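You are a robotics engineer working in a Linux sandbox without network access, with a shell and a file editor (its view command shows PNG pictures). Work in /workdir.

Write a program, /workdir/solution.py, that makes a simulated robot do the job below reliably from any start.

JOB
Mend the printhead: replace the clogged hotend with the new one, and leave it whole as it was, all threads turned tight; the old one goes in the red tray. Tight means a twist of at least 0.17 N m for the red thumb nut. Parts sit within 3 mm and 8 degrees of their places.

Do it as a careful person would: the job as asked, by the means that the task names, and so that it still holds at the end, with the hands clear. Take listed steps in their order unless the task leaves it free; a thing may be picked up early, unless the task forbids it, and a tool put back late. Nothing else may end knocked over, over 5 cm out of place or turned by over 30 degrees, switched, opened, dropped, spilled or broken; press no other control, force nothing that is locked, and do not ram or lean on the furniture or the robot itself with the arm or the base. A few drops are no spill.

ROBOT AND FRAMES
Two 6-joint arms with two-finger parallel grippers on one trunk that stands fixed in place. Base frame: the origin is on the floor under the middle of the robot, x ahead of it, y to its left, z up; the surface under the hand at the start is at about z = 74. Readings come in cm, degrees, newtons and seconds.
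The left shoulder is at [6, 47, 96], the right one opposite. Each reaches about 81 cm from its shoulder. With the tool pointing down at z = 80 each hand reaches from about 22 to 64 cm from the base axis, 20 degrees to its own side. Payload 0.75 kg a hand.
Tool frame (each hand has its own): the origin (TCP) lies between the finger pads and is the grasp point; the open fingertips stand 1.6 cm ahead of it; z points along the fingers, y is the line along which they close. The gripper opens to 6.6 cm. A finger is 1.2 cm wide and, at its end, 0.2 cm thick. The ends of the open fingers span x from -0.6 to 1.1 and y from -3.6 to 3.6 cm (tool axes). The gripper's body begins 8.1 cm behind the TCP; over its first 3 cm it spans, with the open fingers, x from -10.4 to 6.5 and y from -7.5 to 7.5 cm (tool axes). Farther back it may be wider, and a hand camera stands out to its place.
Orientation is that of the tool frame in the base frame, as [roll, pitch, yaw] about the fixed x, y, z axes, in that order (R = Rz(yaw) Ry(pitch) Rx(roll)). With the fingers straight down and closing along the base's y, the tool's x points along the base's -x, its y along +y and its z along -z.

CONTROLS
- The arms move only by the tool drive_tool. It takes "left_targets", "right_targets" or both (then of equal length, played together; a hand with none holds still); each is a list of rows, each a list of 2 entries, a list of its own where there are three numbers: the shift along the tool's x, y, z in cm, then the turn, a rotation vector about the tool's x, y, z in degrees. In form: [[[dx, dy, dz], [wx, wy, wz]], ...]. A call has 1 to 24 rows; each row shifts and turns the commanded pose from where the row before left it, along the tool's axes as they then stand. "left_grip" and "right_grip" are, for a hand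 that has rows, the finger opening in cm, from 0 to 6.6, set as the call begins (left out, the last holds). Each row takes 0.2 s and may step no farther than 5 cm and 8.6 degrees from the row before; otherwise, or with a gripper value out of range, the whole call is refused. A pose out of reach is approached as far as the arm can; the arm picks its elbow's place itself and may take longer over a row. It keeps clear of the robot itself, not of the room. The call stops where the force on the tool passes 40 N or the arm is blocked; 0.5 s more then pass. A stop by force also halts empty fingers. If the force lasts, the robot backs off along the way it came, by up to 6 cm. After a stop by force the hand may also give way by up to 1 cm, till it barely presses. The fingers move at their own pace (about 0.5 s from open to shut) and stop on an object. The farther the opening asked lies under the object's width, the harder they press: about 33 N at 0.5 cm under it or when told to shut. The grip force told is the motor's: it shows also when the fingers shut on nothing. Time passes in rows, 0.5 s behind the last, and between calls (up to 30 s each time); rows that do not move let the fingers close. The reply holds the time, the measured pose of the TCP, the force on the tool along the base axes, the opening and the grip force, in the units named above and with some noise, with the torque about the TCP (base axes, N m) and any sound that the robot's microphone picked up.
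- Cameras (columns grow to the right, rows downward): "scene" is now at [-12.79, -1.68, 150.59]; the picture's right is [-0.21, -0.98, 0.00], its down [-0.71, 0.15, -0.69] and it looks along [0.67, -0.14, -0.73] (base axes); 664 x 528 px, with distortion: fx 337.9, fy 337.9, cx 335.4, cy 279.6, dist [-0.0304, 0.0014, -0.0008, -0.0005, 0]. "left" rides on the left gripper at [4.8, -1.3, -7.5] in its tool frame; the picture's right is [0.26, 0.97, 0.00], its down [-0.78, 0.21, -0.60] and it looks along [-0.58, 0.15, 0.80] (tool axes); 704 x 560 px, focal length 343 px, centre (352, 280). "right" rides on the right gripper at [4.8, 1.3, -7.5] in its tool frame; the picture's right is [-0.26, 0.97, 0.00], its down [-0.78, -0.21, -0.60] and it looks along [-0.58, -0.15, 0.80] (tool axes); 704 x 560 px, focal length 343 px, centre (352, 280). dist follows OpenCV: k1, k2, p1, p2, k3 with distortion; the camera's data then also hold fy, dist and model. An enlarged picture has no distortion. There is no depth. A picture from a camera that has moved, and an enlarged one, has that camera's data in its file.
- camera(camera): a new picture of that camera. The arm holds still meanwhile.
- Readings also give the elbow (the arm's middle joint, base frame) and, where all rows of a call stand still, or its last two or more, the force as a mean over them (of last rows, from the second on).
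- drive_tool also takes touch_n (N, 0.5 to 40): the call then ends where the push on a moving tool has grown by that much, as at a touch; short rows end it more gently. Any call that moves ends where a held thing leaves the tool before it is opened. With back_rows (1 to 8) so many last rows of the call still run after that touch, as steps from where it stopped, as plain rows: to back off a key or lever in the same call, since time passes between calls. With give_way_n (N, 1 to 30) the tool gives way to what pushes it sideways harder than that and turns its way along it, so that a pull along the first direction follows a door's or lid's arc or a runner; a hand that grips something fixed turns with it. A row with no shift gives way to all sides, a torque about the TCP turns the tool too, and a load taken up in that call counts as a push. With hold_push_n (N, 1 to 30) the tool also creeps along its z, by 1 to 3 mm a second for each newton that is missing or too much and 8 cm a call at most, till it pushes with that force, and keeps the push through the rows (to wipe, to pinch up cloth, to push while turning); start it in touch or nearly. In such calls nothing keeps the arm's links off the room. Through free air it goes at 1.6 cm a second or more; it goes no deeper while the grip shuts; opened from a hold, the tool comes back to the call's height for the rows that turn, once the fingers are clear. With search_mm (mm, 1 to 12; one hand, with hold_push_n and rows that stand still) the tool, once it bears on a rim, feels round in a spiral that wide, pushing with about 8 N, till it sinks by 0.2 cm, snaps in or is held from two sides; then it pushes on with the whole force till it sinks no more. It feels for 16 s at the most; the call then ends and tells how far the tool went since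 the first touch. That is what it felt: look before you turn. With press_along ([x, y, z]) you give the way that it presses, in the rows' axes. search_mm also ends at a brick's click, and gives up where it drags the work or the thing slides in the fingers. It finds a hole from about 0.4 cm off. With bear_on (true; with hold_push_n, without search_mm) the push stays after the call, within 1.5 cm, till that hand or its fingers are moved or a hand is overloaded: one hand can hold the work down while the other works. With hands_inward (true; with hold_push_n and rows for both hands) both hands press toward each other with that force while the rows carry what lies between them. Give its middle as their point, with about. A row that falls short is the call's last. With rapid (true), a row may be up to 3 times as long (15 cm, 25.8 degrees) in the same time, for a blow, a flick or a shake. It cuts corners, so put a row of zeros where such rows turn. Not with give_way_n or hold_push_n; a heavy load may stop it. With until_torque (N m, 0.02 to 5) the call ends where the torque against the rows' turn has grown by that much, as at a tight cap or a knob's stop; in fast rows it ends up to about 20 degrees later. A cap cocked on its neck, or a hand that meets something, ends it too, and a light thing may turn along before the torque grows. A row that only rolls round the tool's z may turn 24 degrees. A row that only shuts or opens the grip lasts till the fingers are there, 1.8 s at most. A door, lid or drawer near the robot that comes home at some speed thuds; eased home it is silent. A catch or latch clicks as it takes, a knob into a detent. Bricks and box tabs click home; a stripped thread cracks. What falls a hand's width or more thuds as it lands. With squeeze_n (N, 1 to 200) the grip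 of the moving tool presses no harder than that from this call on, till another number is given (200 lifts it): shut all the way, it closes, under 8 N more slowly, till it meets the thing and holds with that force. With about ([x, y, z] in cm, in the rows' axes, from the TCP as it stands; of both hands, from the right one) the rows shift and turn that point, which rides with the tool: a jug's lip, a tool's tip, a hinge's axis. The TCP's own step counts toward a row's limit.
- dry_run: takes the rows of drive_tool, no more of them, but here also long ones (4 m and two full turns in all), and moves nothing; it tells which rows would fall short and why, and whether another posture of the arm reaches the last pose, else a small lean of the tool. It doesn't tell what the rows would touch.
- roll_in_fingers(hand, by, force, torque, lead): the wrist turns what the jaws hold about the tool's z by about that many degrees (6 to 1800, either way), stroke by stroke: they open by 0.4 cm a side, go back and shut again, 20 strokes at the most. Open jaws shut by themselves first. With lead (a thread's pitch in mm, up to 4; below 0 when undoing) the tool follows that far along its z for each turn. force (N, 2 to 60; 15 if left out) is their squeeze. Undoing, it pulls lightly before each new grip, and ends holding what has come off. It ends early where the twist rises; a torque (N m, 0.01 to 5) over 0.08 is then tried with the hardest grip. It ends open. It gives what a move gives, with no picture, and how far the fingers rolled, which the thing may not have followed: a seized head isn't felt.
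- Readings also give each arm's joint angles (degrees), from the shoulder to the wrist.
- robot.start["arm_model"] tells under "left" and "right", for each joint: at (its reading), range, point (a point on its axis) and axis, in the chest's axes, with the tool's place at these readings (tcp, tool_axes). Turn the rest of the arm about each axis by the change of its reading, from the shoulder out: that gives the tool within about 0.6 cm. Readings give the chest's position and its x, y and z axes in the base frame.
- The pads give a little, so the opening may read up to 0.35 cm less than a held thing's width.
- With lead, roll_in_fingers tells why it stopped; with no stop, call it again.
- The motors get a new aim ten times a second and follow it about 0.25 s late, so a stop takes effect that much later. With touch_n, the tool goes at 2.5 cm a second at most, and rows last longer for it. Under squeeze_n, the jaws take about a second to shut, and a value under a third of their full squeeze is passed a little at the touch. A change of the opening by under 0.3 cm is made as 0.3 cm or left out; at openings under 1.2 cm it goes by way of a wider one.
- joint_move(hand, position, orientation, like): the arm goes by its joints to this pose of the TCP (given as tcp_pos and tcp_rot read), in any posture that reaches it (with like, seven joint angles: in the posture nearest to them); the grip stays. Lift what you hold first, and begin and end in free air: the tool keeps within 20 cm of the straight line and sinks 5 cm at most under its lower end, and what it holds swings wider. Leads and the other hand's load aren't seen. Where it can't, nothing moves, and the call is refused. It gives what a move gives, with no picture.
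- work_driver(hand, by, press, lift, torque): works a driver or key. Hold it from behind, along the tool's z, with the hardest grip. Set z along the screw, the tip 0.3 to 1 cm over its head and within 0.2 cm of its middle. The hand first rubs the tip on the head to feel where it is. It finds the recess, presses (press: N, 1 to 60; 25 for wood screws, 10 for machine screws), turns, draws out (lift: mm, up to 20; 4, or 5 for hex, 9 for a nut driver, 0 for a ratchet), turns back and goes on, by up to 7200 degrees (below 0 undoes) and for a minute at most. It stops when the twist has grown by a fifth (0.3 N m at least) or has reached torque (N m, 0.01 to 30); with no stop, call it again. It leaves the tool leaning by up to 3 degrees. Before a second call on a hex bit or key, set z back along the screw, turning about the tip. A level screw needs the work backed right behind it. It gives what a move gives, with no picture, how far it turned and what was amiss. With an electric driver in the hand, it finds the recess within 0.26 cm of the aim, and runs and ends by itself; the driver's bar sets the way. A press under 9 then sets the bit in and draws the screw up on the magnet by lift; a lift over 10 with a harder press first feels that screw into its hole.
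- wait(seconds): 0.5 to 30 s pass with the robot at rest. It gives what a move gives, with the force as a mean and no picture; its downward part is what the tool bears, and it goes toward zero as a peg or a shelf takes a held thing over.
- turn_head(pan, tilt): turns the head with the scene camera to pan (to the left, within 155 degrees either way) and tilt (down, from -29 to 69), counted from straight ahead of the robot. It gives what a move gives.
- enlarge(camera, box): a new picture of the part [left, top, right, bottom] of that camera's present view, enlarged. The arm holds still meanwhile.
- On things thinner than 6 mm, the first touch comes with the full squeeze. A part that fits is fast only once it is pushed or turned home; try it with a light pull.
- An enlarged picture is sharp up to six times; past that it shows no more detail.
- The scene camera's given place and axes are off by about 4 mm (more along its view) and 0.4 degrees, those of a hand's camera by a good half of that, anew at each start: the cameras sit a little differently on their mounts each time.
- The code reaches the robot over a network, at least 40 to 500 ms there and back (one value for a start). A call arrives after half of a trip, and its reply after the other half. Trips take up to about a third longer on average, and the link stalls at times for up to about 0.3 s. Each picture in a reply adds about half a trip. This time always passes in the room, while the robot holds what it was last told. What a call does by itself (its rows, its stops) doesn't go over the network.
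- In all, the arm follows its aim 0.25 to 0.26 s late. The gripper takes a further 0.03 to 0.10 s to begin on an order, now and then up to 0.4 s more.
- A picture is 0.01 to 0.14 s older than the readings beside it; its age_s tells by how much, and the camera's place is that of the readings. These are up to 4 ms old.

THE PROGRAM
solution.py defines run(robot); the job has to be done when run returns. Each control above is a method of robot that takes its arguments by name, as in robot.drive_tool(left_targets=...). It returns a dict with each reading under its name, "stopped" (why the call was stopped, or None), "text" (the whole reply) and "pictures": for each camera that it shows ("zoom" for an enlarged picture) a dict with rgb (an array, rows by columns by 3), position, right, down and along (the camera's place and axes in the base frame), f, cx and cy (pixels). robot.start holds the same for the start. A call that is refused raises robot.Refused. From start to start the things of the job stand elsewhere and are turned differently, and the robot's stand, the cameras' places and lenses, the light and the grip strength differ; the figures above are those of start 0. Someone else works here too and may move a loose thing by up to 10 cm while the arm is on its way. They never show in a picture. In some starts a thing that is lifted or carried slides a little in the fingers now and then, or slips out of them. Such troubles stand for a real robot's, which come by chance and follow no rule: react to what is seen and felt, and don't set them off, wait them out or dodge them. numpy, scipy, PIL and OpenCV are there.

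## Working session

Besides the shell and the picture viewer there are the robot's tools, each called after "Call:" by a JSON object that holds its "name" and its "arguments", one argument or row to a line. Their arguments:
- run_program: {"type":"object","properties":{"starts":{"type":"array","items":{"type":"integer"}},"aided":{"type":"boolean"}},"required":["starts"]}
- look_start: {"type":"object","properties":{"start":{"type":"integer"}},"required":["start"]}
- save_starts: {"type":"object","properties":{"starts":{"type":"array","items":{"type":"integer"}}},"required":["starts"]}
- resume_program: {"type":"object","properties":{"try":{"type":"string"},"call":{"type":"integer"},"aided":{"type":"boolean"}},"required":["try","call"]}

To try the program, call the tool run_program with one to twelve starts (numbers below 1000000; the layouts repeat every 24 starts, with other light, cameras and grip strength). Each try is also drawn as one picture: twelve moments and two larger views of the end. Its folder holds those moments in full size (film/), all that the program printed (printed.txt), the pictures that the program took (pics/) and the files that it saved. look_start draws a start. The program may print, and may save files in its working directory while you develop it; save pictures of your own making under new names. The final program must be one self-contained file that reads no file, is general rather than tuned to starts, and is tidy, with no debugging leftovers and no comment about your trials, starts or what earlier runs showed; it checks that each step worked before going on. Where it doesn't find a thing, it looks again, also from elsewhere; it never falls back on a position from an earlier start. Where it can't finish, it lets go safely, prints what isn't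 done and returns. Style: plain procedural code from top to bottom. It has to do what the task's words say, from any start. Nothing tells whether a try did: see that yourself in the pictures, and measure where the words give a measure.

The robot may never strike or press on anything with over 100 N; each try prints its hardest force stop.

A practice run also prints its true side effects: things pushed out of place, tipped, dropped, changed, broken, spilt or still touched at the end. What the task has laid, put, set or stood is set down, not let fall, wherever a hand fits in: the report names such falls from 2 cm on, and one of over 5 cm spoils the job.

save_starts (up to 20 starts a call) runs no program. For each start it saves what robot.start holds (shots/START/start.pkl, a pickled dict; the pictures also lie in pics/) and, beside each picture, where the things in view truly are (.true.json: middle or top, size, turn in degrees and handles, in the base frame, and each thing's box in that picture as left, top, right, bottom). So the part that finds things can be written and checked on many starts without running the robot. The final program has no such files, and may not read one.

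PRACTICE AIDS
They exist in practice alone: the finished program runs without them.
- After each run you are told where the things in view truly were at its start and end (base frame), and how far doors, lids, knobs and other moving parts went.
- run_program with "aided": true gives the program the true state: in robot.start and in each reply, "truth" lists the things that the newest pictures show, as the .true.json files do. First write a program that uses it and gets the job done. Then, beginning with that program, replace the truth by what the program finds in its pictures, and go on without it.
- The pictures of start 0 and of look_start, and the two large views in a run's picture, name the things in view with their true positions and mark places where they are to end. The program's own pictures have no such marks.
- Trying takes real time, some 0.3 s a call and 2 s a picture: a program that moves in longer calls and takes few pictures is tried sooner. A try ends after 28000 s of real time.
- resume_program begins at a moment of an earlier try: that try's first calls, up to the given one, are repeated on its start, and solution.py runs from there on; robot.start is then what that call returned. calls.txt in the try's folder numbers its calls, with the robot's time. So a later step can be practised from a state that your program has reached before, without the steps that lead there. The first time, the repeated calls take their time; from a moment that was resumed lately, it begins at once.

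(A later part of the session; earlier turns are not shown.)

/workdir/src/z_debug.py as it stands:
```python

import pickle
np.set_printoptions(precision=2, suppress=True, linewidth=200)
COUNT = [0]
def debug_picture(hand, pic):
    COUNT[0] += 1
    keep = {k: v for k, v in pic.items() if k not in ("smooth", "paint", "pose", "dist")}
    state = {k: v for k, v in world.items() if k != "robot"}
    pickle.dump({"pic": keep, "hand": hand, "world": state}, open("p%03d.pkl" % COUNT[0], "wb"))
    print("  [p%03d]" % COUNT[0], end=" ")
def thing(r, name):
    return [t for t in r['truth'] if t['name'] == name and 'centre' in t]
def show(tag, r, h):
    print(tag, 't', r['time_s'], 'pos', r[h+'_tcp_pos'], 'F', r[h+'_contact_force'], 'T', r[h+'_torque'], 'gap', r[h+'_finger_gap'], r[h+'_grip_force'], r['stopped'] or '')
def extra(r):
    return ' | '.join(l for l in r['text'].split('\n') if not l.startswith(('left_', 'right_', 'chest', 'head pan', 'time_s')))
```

```bash
cd /workdir && ls -la . src exp tools runs && cat tools/build.sh && cat src/a_geom.py src/b_models.py
```

```text
.:
total 76
drwxr-xr-x 11 agent agent  4096 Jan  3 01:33 .
drwxr-xr-x 22 root  root   4096 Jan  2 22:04 ..
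drwxr-xr-x  2 agent agent  4096 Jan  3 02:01 __pycache__
drwxr-xr-x  2 agent agent  4096 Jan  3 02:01 exp
drwxr-xr-x  2 agent agent  4096 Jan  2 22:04 pics
drwxr-xr-x  7 agent agent  4096 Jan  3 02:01 runs
drwxr-xr-x 26 agent agent  4096 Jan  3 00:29 shots
-rw-r--r--  1 agent agent 26105 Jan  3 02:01 solution.py
drwxr-xr-x  2 agent agent  4096 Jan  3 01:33 src
drwxr-xr-x  3 agent agent  4096 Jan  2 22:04 start0
drwxr-xr-x  2 agent agent  4096 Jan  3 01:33 tools
drwxr-xr-x  2 agent agent  4096 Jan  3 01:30 view

exp:
total 24
drwxr-xr-x  2 agent agent 4096 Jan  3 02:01 .
drwxr-xr-x 11 agent agent 4096 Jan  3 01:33 ..
-rw-r--r--  1 agent agent  642 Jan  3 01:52 common.py
-rw-r--r--  1 agent agent 2436 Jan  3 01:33 e3.py
-rw-r--r--  1 agent agent 1993 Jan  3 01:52 e4.py
-rw-r--r--  1 agent agent 1760 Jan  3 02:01 e5.py

runs:
total 28
drwxr-xr-x  7 agent agent 4096 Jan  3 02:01 .
drwxr-xr-x 11 agent agent 4096 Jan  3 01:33 ..
drwxr-xr-x  4 agent agent 4096 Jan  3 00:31 003_start6
drwxr-xr-x  4 agent agent 4096 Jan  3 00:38 004_start1
drwxr-xr-x  4 agent agent 4096 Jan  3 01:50 005_start1
drwxr-xr-x  4 agent agent 4096 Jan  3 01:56 006_start1
drwxr-xr-x  4 agent agent 4096 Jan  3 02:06 007_start1

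src:
total 44
drwxr-xr-x  2 agent agent 4096 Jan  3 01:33 .
drwxr-xr-x 11 agent agent 4096 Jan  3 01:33 ..
-rw-r--r--  1 agent agent 2885 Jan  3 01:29 a_geom.py
-rw-r--r--  1 agent agent 2631 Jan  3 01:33 b_models.py
-rw-r--r--  1 agent agent 9127 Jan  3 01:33 c_vision.py
-rw-r--r--  1 agent agent 1544 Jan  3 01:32 d_arm.py
-rw-r--r--  1 agent agent 7299 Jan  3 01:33 e_move.py
-rw-r--r--  1 agent agent  859 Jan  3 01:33 z_debug.py

tools:
total 68
drwxr-xr-x  2 agent agent 4096 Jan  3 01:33 .
drwxr-xr-x 11 agent agent 4096 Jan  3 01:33 ..
-rw-r--r--  1 agent agent 1481 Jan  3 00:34 ba0.py
-rw-r--r--  1 agent agent 3216 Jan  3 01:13 ba1.py
-rwxr-xr-x  1 agent agent  111 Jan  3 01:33 build.sh
-rw-r--r--  1 agent agent 1059 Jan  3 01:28 fing.py
-rw-r--r--  1 agent agent 1000 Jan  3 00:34 kin.py
-rw-r--r--  1 agent agent 3871 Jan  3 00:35 lib0.py
-rw-r--r--  1 agent agent  706 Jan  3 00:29 list.py
-rw-r--r--  1 agent agent  525 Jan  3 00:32 mont.py
-rw-r--r--  1 agent agent 1011 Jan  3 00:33 reach.py
-rw-r--r--  1 agent agent  690 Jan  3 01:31 t1.py
-rw-r--r--  1 agent agent 1991 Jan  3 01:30 t2.py
-rw-r--r--  1 agent agent  750 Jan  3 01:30 t3.py
-rw-r--r--  1 agent agent 1050 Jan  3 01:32 t4.py
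-rw-r--r--  1 agent agent 4737 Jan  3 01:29 vis.py
#!/bin/bash
cd /workdir; cat src/[a-y]_*.py src/z_debug.py $1 > solution.py; python3 -m py_compile solution.py
"""Swap the clogged hotend of a printhead for the new one.

Lengths are in cm, angles in degrees; poses are 4 x 4 matrices.  The arms' readings are too rough for
this job, so every part is measured in the hand camera by fitting a small solid model to its edges.
"""
import cv2
import numpy as np
from scipy.spatial import ConvexHull
from scipy.spatial.transform import Rotation

TABLE_Z = 74.0


class GiveUp(Exception):
    """A step could not be done."""


# ---------------------------------------------------------------- poses

def shift(x=0.0, y=0.0, z=0.0):
    T = np.eye(4)
    T[:3, 3] = x, y, z
    return T


def turn(x=0.0, y=0.0, z=0.0):
    T = np.eye(4)
    T[:3, :3] = Rotation.from_rotvec([x, y, z], degrees=True).as_matrix()
    return T


def inv(T):
    return np.linalg.inv(T)


def apply(T, points):
    return np.asarray(points, float) @ T[:3, :3].T + T[:3, 3]


def rotvec(T):
    return Rotation.from_matrix(T[:3, :3]).as_rotvec(degrees=True)


def heading(v):
    return np.degrees(np.arctan2(v[1], v[0]))


def wrap(angle, period=360.0):
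    return (angle + period / 2) % period - period / 2


def norm(v):
    return float(np.linalg.norm(v))


def angle_between(a, b):
    return float(np.degrees(np.arccos(np.clip(np.dot(a, b) / norm(a) / norm(b), -1, 1))))


def turn_onto(a, b):
    """The smallest turn that takes direction a to direction b."""
    axis = np.cross(a, b)
    return turn(*(axis / max(norm(axis), 1e-12) * angle_between(a, b)))


def moved_to(T, position):
    T = T.copy()
    T[:3, 3] = position
    return T


# ---------------------------------------------------------------- solid models

def solid(points, paint):
    """A convex solid: its planes, and its edges with the two planes that meet in each."""
    points = np.asarray(points, float)
    hull = ConvexHull(points)
    eq = hull.equations
    edges = [np.r_[points[np.delete(corners, k)].ravel(), eq[i], eq[j]]
             for i, (corners, others) in enumerate(zip(hull.simplices, hull.neighbors))
             for k, j in enumerate(others) if j > i and eq[i, :3] @ eq[j, :3] < 0.9999]
    middle = (points.min(0) + points.max(0)) / 2
    return {"paint": paint, "planes": np.unique(eq.round(5), axis=0), "edges": np.array(edges), "points": points,
            "middle": middle, "radius": np.linalg.norm(points - middle, axis=1).max()}


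def box(xs, ys, zs, paint):
    return solid([(x, y, z) for x in xs for y in ys for z in zs], paint)


def post(x, y, zs, radius, paint, sides=24):
    """A cylinder along z."""
    a = np.arange(sides) * 2 * np.pi / sides
    r = radius * 2 / (1 + np.cos(np.pi / sides))
    return solid([(x + r * np.cos(t), y + r * np.sin(t), z) for t in a for z in zs], paint)


def roller(ys, radius, paint, sides=24):
    """A cylinder round the y axis."""
    return solid(post(0, 0, ys, radius, paint, sides)["points"][:, [0, 2, 1]], paint)


def head_model(m):
    parts = [box((-m['px'], m['px']), (m['pF'], m['pB']), (m['p0'], m['pz']), "purple"),
             box((-1.6, 1.6), (2.2, 5.6), (m['pz'], 4.4), "unsure"), box((-3.1, 3.1), (0.9, 1.9), (m['pz'], 4.3), "unsure")]
    for side in (-1, 1):
        parts += [post(side * m['dx'], y, (m['dz'] - 0.02, m['dz']), m['dr'], "dot", 16) for y in (m['dF'], m['dB'])]
        parts += [post(side * 3.1, m['ny'], (m['pz'], m['cz0']), m['pr'], "purple")]
    return parts

def cover_model(m):
    ny, hy = m['ny'], m['hy']
    parts = [box((-3.1, 3.1), (ny - m['bw'], ny + m['bw']), (m['cz0'], m['cz1']), "yellow"),
             box((-m['cx'], m['cx']), (m['cF'], m['cB']), (m['tz0'], m['tz1']), "yellow"),
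             box((-m['fw'], m['fw']), (hy - m['fw'], hy + m['fw']), (m['tz1'], m['fz']), "plain"),
             post(0, hy, (m['hz'] - 0.02, m['hz']), m['hr'], "dot")]
    for side in (-1, 1):
        parts += [post(side * 3.1, ny, (m['cz0'], m['ez1']), m['er'], "yellow"),
                  box((side * m['wx0'], side * m['wx1']), (m['wF'], m['wB']), (m['wz'], m['tz0']), "yellow")]
        parts += [post(side * m['f'], hy + k * m['f'], (m['sz'] - 0.02, m['sz']), m['sr'], "dot", 12) for k in (-1, 1)]
    return parts

def nut_model(m, x=0, y=0, z=0):
    return [post(x, y, (z + m['kz0'], z + m['kz1']), m['kr'], "red"), post(x, y, (z, z + m['kz0']), m['nr'], "yellow"),
            post(x, y, (z + m['kz1'] - 0.01, z + m['kz1'] + 0.003), m['holer'], "hole", 16)]

def whole_model(m):
    return head_model(m) + cover_model(m) + nut_model(m, 3.1, m['ny'], m['nz']) + nut_model(m, -3.1, m['ny'], m['nz']) + [box((-1.0, 1.0), (-4.3, -2), (1.6, 4.4), "unsure")]

M0 = dict(p0=1.246, px=4.384, pF=-4.430, pB=5.527, pz=1.749, dx=3.698, dF=-3.748, dB=4.848, dz=1.911, dr=0.256, ny=1.351, pr=0.778, hy=-1.151, bw=0.807, cz0=4.670, cz1=5.368, ez1=5.372, er=0.997, cx=1.732, cF=-2.736, cB=0.550, tz0=4.625, tz1=5.528, fw=1.485, fz=6.327, hz=6.444, hr=0.429, wx0=1.129, wx1=1.741, wF=-2.024, wB=0.415, wz=1.851, f=1.200, sz=6.503, sr=0.198, nz=5.400, kz0=1.316, kz1=2.300, kr=1.135, nr=0.700, holer=0.328)


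def finger_model(gap):
    """Both fingers in the tool's frame; only their ends are exact."""
    end = [(x, y, 1.72) for x in (0.87, -0.14) for y in (0.04, 0.14)] + [(x, y, -2) for x in (1.48, -1.44) for y in (0.39, 2.3)]
    root = [(x, y, z) for x, z in ((1.6, -1.9), (-1.55, -1.9), (2.9, -3.9), (3.2, -6.5), (-3, -6.5)) for y in (0.3, 3.2)]
    return [solid([(x, side * (gap / 2 + y), z) for x, y, z in points], paint)
            for side in (-1, 1) for points, paint in ((end, "finger"), (root, "unsure"))]
```

```bash
cd /workdir && cat src/c_vision.py src/d_arm.py
```

```text
# ---------------------------------------------------------------- pictures

HUES = {"red": (2, 16), "yellow": (45, 17), "blue": (218, 22), "purple": (272, 24)}
PAINTS = list(HUES) + ["plain", "dot", "hole", "finger", "unsure"]
NOTHING = len(PAINTS)


def camera_pose(pic):
    T = np.eye(4)
    T[:3, :3] = Rotation.from_matrix(np.array([pic["right"], pic["down"], pic["along"]]).T).as_matrix()
    T[:3, 3] = pic["position"]
    return T


def project(pic, points):
    """Pixels of points that are given in the camera's frame."""
    return points[..., :2] / np.maximum(points[..., 2:], 0.1) * pic["f"] + [pic["cx"], pic["cy"]]


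def rays(pic, pixels):
    flat = (np.asarray(pixels, float) - [pic["cx"], pic["cy"]]) / pic["f"]
    return np.concatenate([flat, np.ones_like(flat[..., :1])], axis=-1)


def prepare(pic):
    """Add to a picture its smoothed colours and, for each paint, how much every pixel looks like it."""
    if "dist" in pic:
        K = np.array([[pic["f"], 0, pic["cx"]], [0, pic["f"], pic["cy"]], [0, 0, 1]])
        pic = dict(pic, rgb=cv2.undistort(pic["rgb"], K, np.array(pic["dist"], float)))
    rgb = cv2.GaussianBlur(pic["rgb"].astype(np.float32) / 255, (0, 0), 0.8)
    hue = cv2.cvtColor(rgb, cv2.COLOR_RGB2HSV)[..., 0]
    top = rgb.max(2)
    saturation = (top - rgb.min(2)) / (top + 0.06)
    maps = []
    for name, (middle, width) in HUES.items():
        least = 0.12 if name == "purple" else 0.22
        maps.append(np.clip((saturation - least) / 0.14, 0, 1) * np.clip(3 - 2 * np.abs(wrap(hue - middle)) / width, 0, 1))
    return dict(pic, smooth=np.sqrt(rgb), paint=np.dstack(maps).astype(np.float32), pose=camera_pose(pic))


def sample(image, pixels):
    pixels = pixels.astype(np.float32)
    return cv2.remap(image, pixels[..., 0], pixels[..., 1], cv2.INTER_LINEAR, borderMode=cv2.BORDER_REPLICATE)


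def in_picture(pic, pixels, margin=0):
    rows, columns = pic["rgb"].shape[:2]
    return (pixels >= margin).all(-1) & (pixels[..., 0] < columns - margin) & (pixels[..., 1] < rows - margin)


def cast(scene, directions):
    """Depth, paint and owner of what rays from the camera meet first; scene lists (model, pose in the camera)."""
    depth = np.full(len(directions), np.inf)
    paint = np.full(len(directions), NOTHING)
    owner = np.full(len(directions), -1)
    for number, (model, T) in enumerate(scene):
        eye, ways = inv(T)[:3, 3], directions @ T[:3, :3]
        units = ways / np.linalg.norm(ways, axis=1, keepdims=True)
        for part in model:
            to_middle = part["middle"] - eye
            near = np.flatnonzero(to_middle @ to_middle - (units @ to_middle) ** 2 < part["radius"] ** 2)
            if not len(near):
                continue
            slope = ways[near] @ part["planes"][:, :3].T + 1e-12
            t = -(part["planes"][:, :3] @ eye + part["planes"][:, 3]) / slope
            enter, leave = np.where(slope < 0, t, 0).max(1), np.where(slope > 0, t, np.inf).min(1)
            hit = (enter < leave) & (enter < depth[near])
            depth[near[hit]], paint[near[hit]], owner[near[hit]] = enter[hit], PAINTS.index(part["paint"]), number
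    return depth, paint, owner


def outline(pic, model, T, others=(), spacing=5.0, creases=False):
    """Visible edge points of a model: the points, their outward normals in the picture and the paints on both sides."""
    eye = np.r_[inv(T)[:3, 3], 1]
    points, ways, middles = [], [], []
    for part in model:
        e = part["edges"]
        front = np.c_[e[:, 6:10] @ eye > 0, e[:, 10:14] @ eye > 0]
        e = e[front.any(1) if creases and len(e) == 12 else front[:, 0] != front[:, 1]]
        ends = [project(pic, apply(T, e[:, k:k + 3])) for k in (0, 3)]
        run = np.r_[0, np.cumsum(np.minimum(np.linalg.norm(ends[1] - ends[0], axis=1), 1500) + 1e-6)]
        at = np.arange(spacing / 2, run[-1], spacing)
        k = np.searchsorted(run, at) - 1
        way = e[k, 3:6] - e[k, :3]
        points.append(e[k, :3] + way * ((at - run[k]) / (run[k + 1] - run[k]))[:, None])
        ways.append(way / np.linalg.norm(way, axis=1, keepdims=True))
        middles.append(np.tile(part["points"].mean(0), (len(k), 1)))
    points, ways, middles = map(np.concatenate, (points, ways, middles))
    seen = apply(T, points)
    pixels = project(pic, seen)
    keep = in_picture(pic, pixels, 4) & (seen[:, 2] > 1)
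    points, ways, middles, seen, pixels = points[keep], ways[keep], middles[keep], seen[keep], pixels[keep]
    normals = (project(pic, apply(T, points + 0.01 * ways)) - pixels)[:, ::-1] * [1, -1]
    normals /= np.linalg.norm(normals, axis=1, keepdims=True) + 1e-12
    normals *= np.sign(((pixels - project(pic, apply(T, middles))) * normals).sum(1, keepdims=True))
    scene = [(model, T)] + list(others)
    depth, paint, owner = (v.reshape(4, -1) for v in cast(
        scene, rays(pic, np.concatenate([pixels + normals * step for step in (-0.2, 0.2, -2, 2)]))))
    keep = (depth[:2].min(0) > seen[:, 2] - 0.03 - 3 * seen[:, 2] / pic["f"]) & (owner[0] == 0) & (paint[0] == paint[2])
    keep &= (paint[1] == paint[3]) & (paint[:2] != PAINTS.index("unsure")).all(0)
    keep &= (paint[1] != PAINTS.index("finger")) | (owner[1] == 0)
    keep &= (paint[0] != paint[1]) | (creases & (paint[0] == PAINTS.index("plain")))
    return points[keep], normals[keep], paint[0, keep], paint[1, keep]


def find_edges(pic, pixels, normals, inner, outer, reach):
    """For each edge point, how far along its normal the picture has that edge, and how clear it is."""
    steps = np.arange(-reach - 3, reach + 4)
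    line = pixels[:, None] + normals[:, None] * steps[:, None]
    colour, paint = sample(pic["smooth"], line), sample(pic["paint"], line)
    paint = np.concatenate([paint, np.zeros(paint.shape[:2] + (NOTHING + 1 - len(HUES),))], axis=2)
    index = np.arange(len(pixels))
    which = paint[index, :, inner] - paint[index, :, outer]
    change = np.linalg.norm(colour[:, 2:] - colour[:, :-2], axis=2)
    step = (which[:, :-6] + which[:, 1:-5] - which[:, 5:-1] - which[:, 6:]) / 2
    brighter = (colour[:, 5:-1] - colour[:, 1:-5]).mean(2)
    dark = np.isin(inner, [PAINTS.index("hole"), PAINTS.index("finger")])[:, None]
    coloured = ((inner < len(HUES)) | (outer < len(HUES)))[:, None]
    light = (inner == PAINTS.index("dot"))[:, None]
    fits = np.where(dark, brighter / 0.08, np.where(coloured, step / 0.7, np.where(light, -brighter, abs(brighter)) / 0.08))
    middle = change[:, 2:-2]
    peak = (middle >= change[:, 1:-3]) & (middle >= change[:, 3:-1]) & in_picture(pic, line[:, 3:-3], 2)
    clear = np.clip(fits, 0, 1) * middle / (middle + 0.04) * peak
    best = np.argmax(clear * (1 - 0.5 * (steps[3:-3] / (reach + 1)) ** 2), axis=1)
    before, at, after = (change[index, best + k] for k in (1, 2, 3))
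    fraction = np.clip((before - after) / (2 * np.minimum(before - 2 * at + after, -1e-6)), -0.5, 0.5)
    return best - reach + fraction, clear[index, best]


def nudge(T, step):
    return T @ shift(*step[:3]) @ turn(*step[3:])


def gap_between(A, B):
    """The step that nudges pose A onto pose B."""
    D = inv(A) @ B
    return np.r_[D[:3, 3], rotvec(D)]


def fit(pic, model, T, spread, others=(), reach=0.5, prior=None, creases=False):
    """Move a model (pose T in the camera's frame) onto its edges in a picture.

    spread tells how far each of its six coordinates may lie from the prior pose, reach how far to search (cm).
    Returns the pose, the share of the expected edge points that were found, and what they tell of each coordinate.
    """
    prior = T if prior is None else prior
    scale = pic["f"] / max(T[2, 3], 4)
    window = float(np.clip(reach * scale, 4, 70))
    for _ in range(14):
        points, normals, inner, outer = outline(pic, model, T, others, 4 + window / 8, creases)
        if len(points) < 12:
            return T, 0.0, np.zeros((6, 6))
        pixels = project(pic, apply(T, points))
        offset, clear = find_edges(pic, pixels, normals, inner, outer, int(window))
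        found = pixels + normals * offset[:, None]
        slopes = np.stack([((project(pic, apply(nudge(T, step), points)) - pixels) * normals).sum(1) * 1000
                           for step in np.eye(6) / 1000], axis=1)
        stiffness = np.diag(1 / np.square(spread))
        width = max(window / 3, 1.0)
        for _ in range(4):
            miss = ((found - project(pic, apply(T, points))) * normals).sum(1)
            weight = clear * (clear > 0.12) / (1 + (miss / width) ** 2) ** 2 / (2 * width) ** 2
            T = nudge(T, np.linalg.solve(slopes.T @ (slopes * weight[:, None]) + stiffness,
                                         slopes.T @ (weight * miss) - stiffness @ gap_between(prior, T)))
        miss = ((found - project(pic, apply(T, points))) * normals).sum(1)
        good = (clear > 0.12) & (abs(miss) < max(1.5, 0.035 * scale))
        moved = np.abs(project(pic, apply(T, points)) - pixels).max()
        if window <= 4 and moved < 0.4:
            break
        window = max(4.0, min(window, max(window * 0.55, moved)))
    return T, float(good.mean()), slopes[good].T @ slopes[good] / 4


# ---------------------------------------------------------------- the arms' geometry

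SIDE = {"left": 1, "right": -1}
SHOULDER = {hand: np.array([6.0, 47.0 * side, 96.0]) for hand, side in SIDE.items()}
ELBOW_OFFSET, UPPER_ARM, FOREARM, HAND = 5.955, 30.0, 30.0, 19.97
MOUNT = {"left": shift(4.83, -1.255, -7.5) @ turn(-31.17, -23.98, 72.45),
         "right": shift(4.83, 1.255, -7.5) @ turn(-25.70, -33.36, 100.81)}


def forward(hand, q):
    s = -SIDE[hand]
    return (shift(*SHOULDER[hand]) @ turn(z=s * q[0]) @ turn(y=q[1]) @ shift(ELBOW_OFFSET, 0, UPPER_ARM) @ turn(y=q[2])
            @ shift(z=FOREARM) @ turn(z=s * q[3]) @ turn(y=q[4]) @ turn(z=s * q[5]) @ shift(z=HAND))


def joints_for(hand, T):
    """The six joint angles for a tool pose, with the arm stretched where the pose is out of reach."""
    s = -SIDE[hand]
    wrist = apply(T, [0, 0, -HAND]) - SHOULDER[hand]
    upper, skew = np.hypot(ELBOW_OFFSET, UPPER_ARM), np.degrees(np.arctan2(ELBOW_OFFSET, UPPER_ARM))
    bend = np.arccos(np.clip((wrist @ wrist - upper ** 2 - FOREARM ** 2) / (2 * upper * FOREARM), -1, 1))
    shoulder = np.degrees(np.arctan2(norm(wrist[:2]), wrist[2])
                          - np.arctan2(FOREARM * np.sin(bend), upper + FOREARM * np.cos(bend))) - skew
    elbow = np.degrees(bend) + skew
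    rest = inv(turn(z=heading(wrist)) @ turn(y=shoulder + elbow)) @ T
    roll, pitch, spin = Rotation.from_matrix(rest[:3, :3]).as_euler("ZYZ", degrees=True)
    return np.array([s * heading(wrist), shoulder, elbow, s * roll, pitch, s * spin])
```

```bash
cd /workdir && cat src/e_move.py src/z_debug.py exp/common.py exp/e3.py tools/vis.py
```

```text
# ---------------------------------------------------------------- moving

ZERO_ROW = [[0, 0, 0], [0, 0, 0]]
STRAIGHT_DOWN = turn(y=180)
world = {}


def tool_reading(reply, hand):
    T = shift(*reply[hand + "_tcp_pos"])
    by_joints = forward(hand, np.delete(reply[hand + "_joint angles"], 2))
    told = Rotation.from_euler("xyz", reply[hand + "_tcp_rot"], degrees=True).as_matrix()
    T[:3, :3] = Rotation.from_matrix([told, by_joints[:3, :3]]).mean().as_matrix()
    return T


def take_readings(reply):
    for hand in SIDE:
        world[hand].update(read=joints_for(hand, tool_reading(reply, hand)), gap=reply[hand + "_finger_gap"])
    return reply


def begin(robot):
    world.clear()
    world.update(robot=robot, guess=np.zeros(15), doubt=np.diag(np.square([1.5, 1.5, 1.5, 3, 3, 3] * 2 + [1.5, 1.5, 6])))
    for hand in SIDE:
        world[hand] = {"mount": MOUNT[hand], "play": np.array([0.3, 0.9, 0.7, 0.5, 0.5, 0.3]), "bias": np.zeros(6),
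                       "way": np.zeros(6), "aim": joints_for(hand, tool_reading(robot.start, hand))}
    take_readings(robot.start)


def offsets(hand, guess=None):
    guess = world["guess"] if guess is None else guess
    return guess[:6] if hand == "left" else guess[6:12]


def tool(hand):
    """Where the tool truly is."""
    return forward(hand, world[hand]["read"] + offsets(hand))


def send(hand, aims, still=0, **options):
    """Drive the motors' aim through a list of joint angles."""
    arm = world[hand]
    poses = [forward(hand, q) for q in [arm["aim"]] + list(aims)]
    rows = [gap_between(A, B).reshape(2, 3).tolist() for A, B in zip(poses, poses[1:])] + [ZERO_ROW] * still
    if "grip" in options:
        options[hand + "_grip"] = float(options.pop("grip"))
    for first in range(0, len(rows), 24):
        reply = take_readings(world["robot"].drive_tool(**{hand + "_targets": rows[first:first + 24]}, **options))
        if reply["stopped"]:
            print("stopped:", reply["stopped"])
            arm["aim"] = arm["read"] - arm["bias"]
            return reply
    if len(aims):
        arm["aim"] = np.array(aims[-1])
    return reply


def line(hand, target, speed):
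    """Joint angles (as they read) along the straight way to a pose."""
    start = tool(hand)
    q0, q1 = world[hand]["read"] + offsets(hand), joints_for(hand, target)
    n = int(np.ceil(max(norm(target[:3, 3] - start[:3, 3]) / speed, np.abs(q1 - q0).max() / 7.0, 1e-3)))
    while True:
        poses = [start] + [moved_to(forward(hand, q0 + (q1 - q0) * t), start[:3, 3] * (1 - t) + target[:3, 3] * t)
                           for t in np.arange(1, n + 1) / n]
        if max(norm(gap_between(A, B)[3:]) for A, B in zip(poses, poses[1:])) < 7.5:
            return [joints_for(hand, T) - offsets(hand) for T in poses[1:]]
        n += 1


LEAST_STEP = np.array([0.03, 0.04, 0.06, 0.08, 0.08, 0.2])


def move(hand, target, speed=3.0, learn=True, **options):
    """Go straight to a pose, leading each joint by the play that its friction gives it."""
    arm = world[hand]
    before = arm["read"].copy()
    path = line(hand, target, speed)
    aims, aim, last, way = [], arm["aim"], before, np.zeros(6)
    for q in path:
        go = np.abs(q - last) > LEAST_STEP
        way = np.where(go, np.sign(q - last), way)
        lead = way * arm["play"] - arm["bias"]
        if not aims and len(path) > 1:
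            aims.append(np.where(go, before + lead, aim))
        aim, last = np.where(way != 0, q + lead, aim), np.where(go, q, last)
        aims.append(aim)
    reply = send(hand, aims, **options)
    if learn and not reply["stopped"]:
        miss = np.where(way != 0, arm["read"] - path[-1], 0)
        turned = (way * arm["way"] < 0) & (np.abs(path[-1] - before) < 3)
        arm["play"] = np.clip(arm["play"] - np.where(turned, way * miss / 2, 0), 0.05, 2.0)
        arm["bias"] = arm["bias"] + np.where(turned, miss / 2, miss)
    arm["way"] = np.where(way != 0, way, arm["way"])
    return reply


def settle(hand, target, within=0.05, tries=6, **options):
    """Move until the tool rests at a pose; tells how far off it is left."""
    for n in range(tries):
        if n and off_by(hand, target) < within:
            break
        move(hand, target, **options)
    return off_by(hand, target)


def off_by(hand, target):
    step = gap_between(tool(hand), target)
    return max(norm(step[:3]), norm(step[3:]) * 0.06)


def grip(hand, opening, **options):
    return send(hand, [], still=1, grip=opening, **options)


# ---------------------------------------------------------------- looking

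def head_pose(guess=None):
    x, y, yaw = (world["guess"] if guess is None else guess)[12:]
    return shift(x, y, TABLE_Z) @ turn(z=yaw)


def eye(hand):
    return tool(hand) @ world[hand]["mount"]


def look(hand, points=None):
    """A picture by a hand's camera, enlarged round some points if they are given."""
    if points is None:
        pic = world["robot"].camera(camera=hand)["pictures"][hand]
    else:
        whole = world["robot"].start["pictures"][hand]
        size = np.array(whole["rgb"].shape[1::-1], float)
        pixels = np.clip(project(whole, apply(inv(eye(hand)), points)), 0, size)
        half = size / 2 * np.clip((np.ptp(pixels, axis=0) / size).max(), 1 / 5, 1)
        middle = np.clip((pixels.min(0) + pixels.max(0)) / 2, half, size - half)
        corners = [int(round(v)) for v in np.r_[middle - half, middle + half]]
        pic = world["robot"].enlarge(camera=hand, box=corners)["pictures"]["zoom"]
    pic = prepare(pic)
    world[hand]["read"] = joints_for(hand, pic["pose"] @ inv(MOUNT[hand]))
    debug_picture(hand, pic)
    return pic


def around(T, xs, ys, zs):
    return apply(T, [(x, y, z) for x in xs for y in ys for z in zs])


def fingers_seen(hand):
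    return finger_model(world[hand]["gap"]), inv(world[hand]["mount"])


def calibrate_mount(hand):
    """Find where the camera truly sits from the fingertips in its picture."""
    pic = look(hand, around(tool(hand), (-1.5, 2), (-4.5, 4.5), (-1, 2.5)))
    T, share, _ = fit(pic, finger_model(world[hand]["gap"]), inv(MOUNT[hand]), [0.25] * 6, reach=0.7)
    print("mount", hand, gap_between(inv(MOUNT[hand]), T).round(2), round(share, 2))
    if share > 0.7:
        world[hand]["mount"] = inv(T)
    return share > 0.7


def head_in_camera(hand, guess):
    return inv(forward(hand, world[hand]["read"] + offsets(hand, guess)) @ world[hand]["mount"]) @ head_pose(guess)


def learn_from_head(hand, T, information):
    """Kalman update of the joints' offsets and the printhead's place from its pose T in a hand's camera."""
    guess = world["guess"]
    doubt = world["doubt"] + np.diag(np.square([0.03, 0.05, 0.05, 0.08, 0.08, 0.08] * 2 + [0.03, 0.03, 0.1]))
    noise = np.linalg.inv(information + np.eye(6) * 1e-3) + np.diag(np.square([0.005] * 3 + [0.04] * 3))
    new = guess
    for _ in range(3):
        expected = head_in_camera(hand, new)
        slopes = np.stack([gap_between(expected, head_in_camera(hand, new + step)) * 100 for step in np.eye(15) / 100], axis=1)
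        gain = doubt @ slopes.T @ np.linalg.inv(slopes @ doubt @ slopes.T + noise)
        new = guess + gain @ (gap_between(expected, T) + slopes @ (new - guess))
    world.update(guess=new, doubt=(np.eye(15) - gain @ slopes) @ doubt)


import pickle
np.set_printoptions(precision=2, suppress=True, linewidth=200)
COUNT = [0]
def debug_picture(hand, pic):
    COUNT[0] += 1
    keep = {k: v for k, v in pic.items() if k not in ("smooth", "paint", "pose", "dist")}
    state = {k: v for k, v in world.items() if k != "robot"}
    pickle.dump({"pic": keep, "hand": hand, "world": state}, open("p%03d.pkl" % COUNT[0], "wb"))
    print("  [p%03d]" % COUNT[0], end=" ")
def thing(r, name):
    return [t for t in r['truth'] if t['name'] == name and 'centre' in t]
def show(tag, r, h):
    print(tag, 't', r['time_s'], 'pos', r[h+'_tcp_pos'], 'F', r[h+'_contact_force'], 'T', r[h+'_torque'], 'gap', r[h+'_finger_gap'], r[h+'_grip_force'], r['stopped'] or '')
def extra(r):
    return ' | '.join(l for l in r['text'].split('\n') if not l.startswith(('left_', 'right_', 'chest', 'head pan', 'time_s')))

WHOLE = whole_model(M0)
def see_head(h, model=WHOLE, reach=0.4):
    pic = look(h, around(head_pose(), (-5.5, 5.5), (-5.5, 6.5), (1, 8)))
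    T0 = head_in_camera(h, world["guess"])
    T, share, info = fit(pic, model, T0, [2, 2, 2, 6, 6, 6], [fingers_seen(h)], reach=reach)
    if share > 0.4: learn_from_head(h, T, info)
    print('head', round(share, 2), 'innov', gap_between(T0, T), 'left', gap_between(head_in_camera(h, world["guess"]), T), 'guess', world['guess'])
def view_pose(h, P, yaw, pitch, dist):
    R = turn(z=yaw) @ STRAIGHT_DOWN @ turn(y=pitch)
    return moved_to(R, np.array(P) - R[:3, :3] @ apply(MOUNT[h], [0, 0, dist]))

WHOLE = whole_model(M0)
def see_head(h, model=WHOLE, reach=0.4):
    pic = look(h, around(head_pose(), (-5.5, 5.5), (-5.5, 6.5), (1, 8)))
    T0 = head_in_camera(h, world["guess"])
    T, share, info = fit(pic, model, T0, [2, 2, 2, 6, 6, 6], [fingers_seen(h)], reach=reach)
    if share > 0.4: learn_from_head(h, T, info)
    print('head', round(share, 2), 'innov', gap_between(T0, T), 'left', gap_between(head_in_camera(h, world["guess"]), T), 'guess', world['guess'])
def view_pose(h, P, yaw, pitch, dist):
    R = turn(z=yaw) @ STRAIGHT_DOWN @ turn(y=pitch)
    return moved_to(R, np.array(P) - R[:3, :3] @ apply(MOUNT[h], [0, 0, dist]))
def run(robot):
    begin(robot)
    s = robot.start
    t = thing(s, 'printhead')[0]
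    world['guess'][12:] = t['centre'][0], t['centre'][1], t['yaw']
    h = 'left'
    move('right', shift(30, -35, 100) @ STRAIGHT_DOWN)
    calibrate_mount(h)
    P = apply(head_pose(), [0, 0, 4])
    for yaw, pitch in ((-45, 10), (10, 10), (-100, 5)):
        move(h, view_pose(h, P, yaw, pitch, 21)); see_head(h, reach=1.5)
    rng = np.random.default_rng(0)
    base = head_pose() @ shift(3.1, 1.35, 12) @ turn(z=40) @ STRAIGHT_DOWN
    for k in range(14):
        T = shift(*(rng.normal(size=3) * (1.0 if k < 4 else 0.3 if k < 9 else 0.1))) @ base
        e = []
        for n in range(6):
            move(h, T); e.append(off_by(h, T))
            if k in (5, 10, 11): print('     ', world[h]['read'] + offsets(h) - joints_for(h, T), world[h]['read'] - world[h]['aim'])
        print(k, np.array(e), 'play', world[h]['play'], 'bias', world[h]['bias'])
    for side in (-1,):
        N = head_pose() @ shift(side * 3.1, 1.35, 0) @ turn(z=20) 
        print(settle(h, N @ shift(z=10.5) @ STRAIGHT_DOWN, grip=3.6)); see_head(h)
        N = head_pose() @ shift(side * 3.1, 1.35, 0) @ turn(z=20) 
        print(settle(h, N @ shift(z=6.65 + 1.72) @ STRAIGHT_DOWN, speed=0.7)); see_head(h)
        print('tool in head', gap_between(N @ STRAIGHT_DOWN, tool(h)), world[h]['read'])
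        r = grip(h, 0, squeeze_n=15); show('grip', r, h); see_head(h)
        for i in range(4):
            r = take_readings(robot.roll_in_fingers(hand=h, by=-400, force=30, lead=-1.0)); show('roll', r, h); print(extra(r))
            print('tool in head', gap_between(N @ STRAIGHT_DOWN, tool(h)), world[h]['read'], [(t['name'], t['centre'], t['yaw']) for t in r.get('truth', []) if 'nut' in t['name']])
            see_head(h)
import sys,pickle,numpy as np,cv2
np.set_printoptions(precision=2,suppress=True,linewidth=200)
import glob
for f in sorted(glob.glob('/workdir/src/[a-y]_*.py')): exec(compile(open(f).read(),f,'exec'))
def load(n):
    d=pickle.load(open(n if n.endswith('.pkl') else '/workdir/runs/'+n+'.pkl','rb')); return d,prepare(d['pic'])
def draw(pic,items,out=None,sc=1,gamma=0.8,creases=False):
    im=((pic['rgb'][:,:,::-1]/255.)**gamma*255).astype(np.uint8).copy()
    if sc!=1: im=cv2.resize(im,None,fx=sc,fy=sc,interpolation=cv2.INTER_CUBIC)
    for model,T,others in items:
        P,n,i,o=outline(pic,model,T,others,4,creases)
        if not len(P): continue
        u=project(pic,apply(T,P)); off,cl=find_edges(pic,u,n,i,o,4)
        for a,b,c in zip(u,off,cl):
            cv2.circle(im,tuple(np.round((a+0.5)*sc*16-8).astype(int)),14,(0,255,0) if abs(b)<1.5 and c>0.12 else (255,255,0) if c>0.12 else (255,0,255),-1,cv2.LINE_AA,4)
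    if out: cv2.imwrite(out,im)
    return im
def wire(pic,model,T,im=None,col=(0,255,0)):
    if im is None: im=((pic['rgb'][:,:,::-1]/255.)**0.7*255).astype(np.uint8).copy()
    eye=np.r_[inv(T)[:3,3],1]
    for p in model:
        e=p['edges']; fr=np.c_[e[:,6:10]@eye>0,e[:,10:14]@eye>0]; e=e[fr.any(1) if len(e)<=18 else fr[:,0]!=fr[:,1]]
        for x in e:
            X=apply(T,x[:6].reshape(2,3))
            if (X[:,2]>0.5).all():
                u=project(pic,X); cv2.line(im,tuple((u[0]*16).astype(int)),tuple((u[1]*16).astype(int)),col,1,cv2.LINE_AA,4)
    return im
def grid(ims,cols,out='/workdir/view/a.png',sc=1):
    h=max(i.shape[0] for i in ims);w=max(i.shape[1] for i in ims)
    W=np.zeros((h*((len(ims)+cols-1)//cols),w*cols,3),np.uint8)
    for k,i in enumerate(ims): W[h*(k//cols):h*(k//cols)+i.shape[0],w*(k%cols):w*(k%cols)+i.shape[1]]=i
    if sc!=1: W=cv2.resize(W,None,fx=sc,fy=sc,interpolation=cv2.INTER_AREA)
    cv2.imwrite(out,W)
from scipy.optimize import least_squares
def refine(maker,m,keys,views,spread,rounds=3,reach=4,creases=False,verbose=True,mw=0.3):
    """views: list of dict(pic,T,others(T)->list,prior,arg)"""
    m=dict(m); m00=np.array([m[k] for k in keys])
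    mk=lambda m,v: maker(m,*v.get('arg',()))
    for rd in range(rounds):
        H=np.diag(np.ones(len(keys))/mw**2); g=-H@(np.array([m[k] for k in keys])-m00); allr=[]
        cache={}
        for v in views:
            a=v.get('arg',())
            if a not in cache: cache[a]=(mk(m,v),[np.concatenate([p['points'] for p in mk(dict(m,**{k:m[k]+0.01}),v)]) for k in keys])
            model,dV=cache[a]; V=np.concatenate([p['points'] for p in model])
            pic=v['pic']; oth=v.get('others',lambda T:[])
            T,sh,n=fit(pic,model,v['T'],spread,oth(v['T']),reach=0.15,prior=v.get('prior'),creases=creases); v['T']=T; v['share']=sh
            P,N,i,o=outline(pic,model,T,oth(T),4,creases)
            if len(P)<10: continue
            u=project(pic,apply(T,P)); off,cl=find_edges(pic,u,N,i,o,reach)
            E=np.concatenate([p['edges'][:,:6] for p in model]); base=np.concatenate([[sum(len(q['points']) for q in model[:k])]*len(p['edges']) for k,p in enumerate(model)]); own=np.concatenate([[k]*len(p['edges']) for k,p in enumerate(model)])
            d=E[:,3:]-E[:,:3]; t=np.clip(((P[:,None]-E[None,:,:3])*d).sum(2)/(d*d).sum(1),0,1)
            dist=np.linalg.norm(E[None,:,:3]+t[...,None]*d-P[:,None],axis=2); e=dist.argmin(1); t=t[np.arange(len(P)),e]
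            ia=np.array([base[k]+np.linalg.norm(model[own[k]]['points']-E[k,:3],axis=1).argmin() for k in e]); ib=np.array([base[k]+np.linalg.norm(model[own[k]]['points']-E[k,3:],axis=1).argmin() for k in e])
            Jm=np.stack([((project(pic,apply(T,W[ia]*(1-t[:,None])+W[ib]*t[:,None]))-u)*N).sum(1)*100 for W in dV],1)
            Jp=np.stack([((project(pic,apply(nudge(T,s),P))-u)*N).sum(1)*1000 for s in np.eye(6)/1000],1)
            w=cl*(cl>0.12)/(1+(off/(reach/2.5))**2)**2/4
            S=np.diag(1/np.square(spread)); pr=gap_between(v.get('prior',T) if v.get('prior') is not None else T,T)
            A=Jp.T@(Jp*w[:,None])+S; B=Jp.T@(Jm*w[:,None]); gp=Jp.T@(w*off)-S@pr
            H+=Jm.T@(Jm*w[:,None])-B.T@np.linalg.solve(A,B); g+=Jm.T@(w*off)-B.T@np.linalg.solve(A,gp); allr+=list(off[cl>0.12])
        st=np.linalg.solve(H,g)
        for k,s in zip(keys,st): m[k]+=s
        if verbose and rd==rounds-1:
            sd=np.sqrt(np.diag(np.linalg.inv(H)))
            print('med',round(float(np.median(np.abs(allr))),2),'share',round(float(np.mean([v['share'] for v in views])),2),' '.join('%s=%.3f(%d)'%(k,m[k],s*1000) for k,s in zip(keys,sd)))
    return m
def tool_of(d,h):
    T=np.eye(4);T[:3,:3]=Rotation.from_euler('xyz',d[h+'_tcp_rot'],degrees=True).as_matrix();T[:3,3]=d[h+'_tcp_pos'];return T
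```

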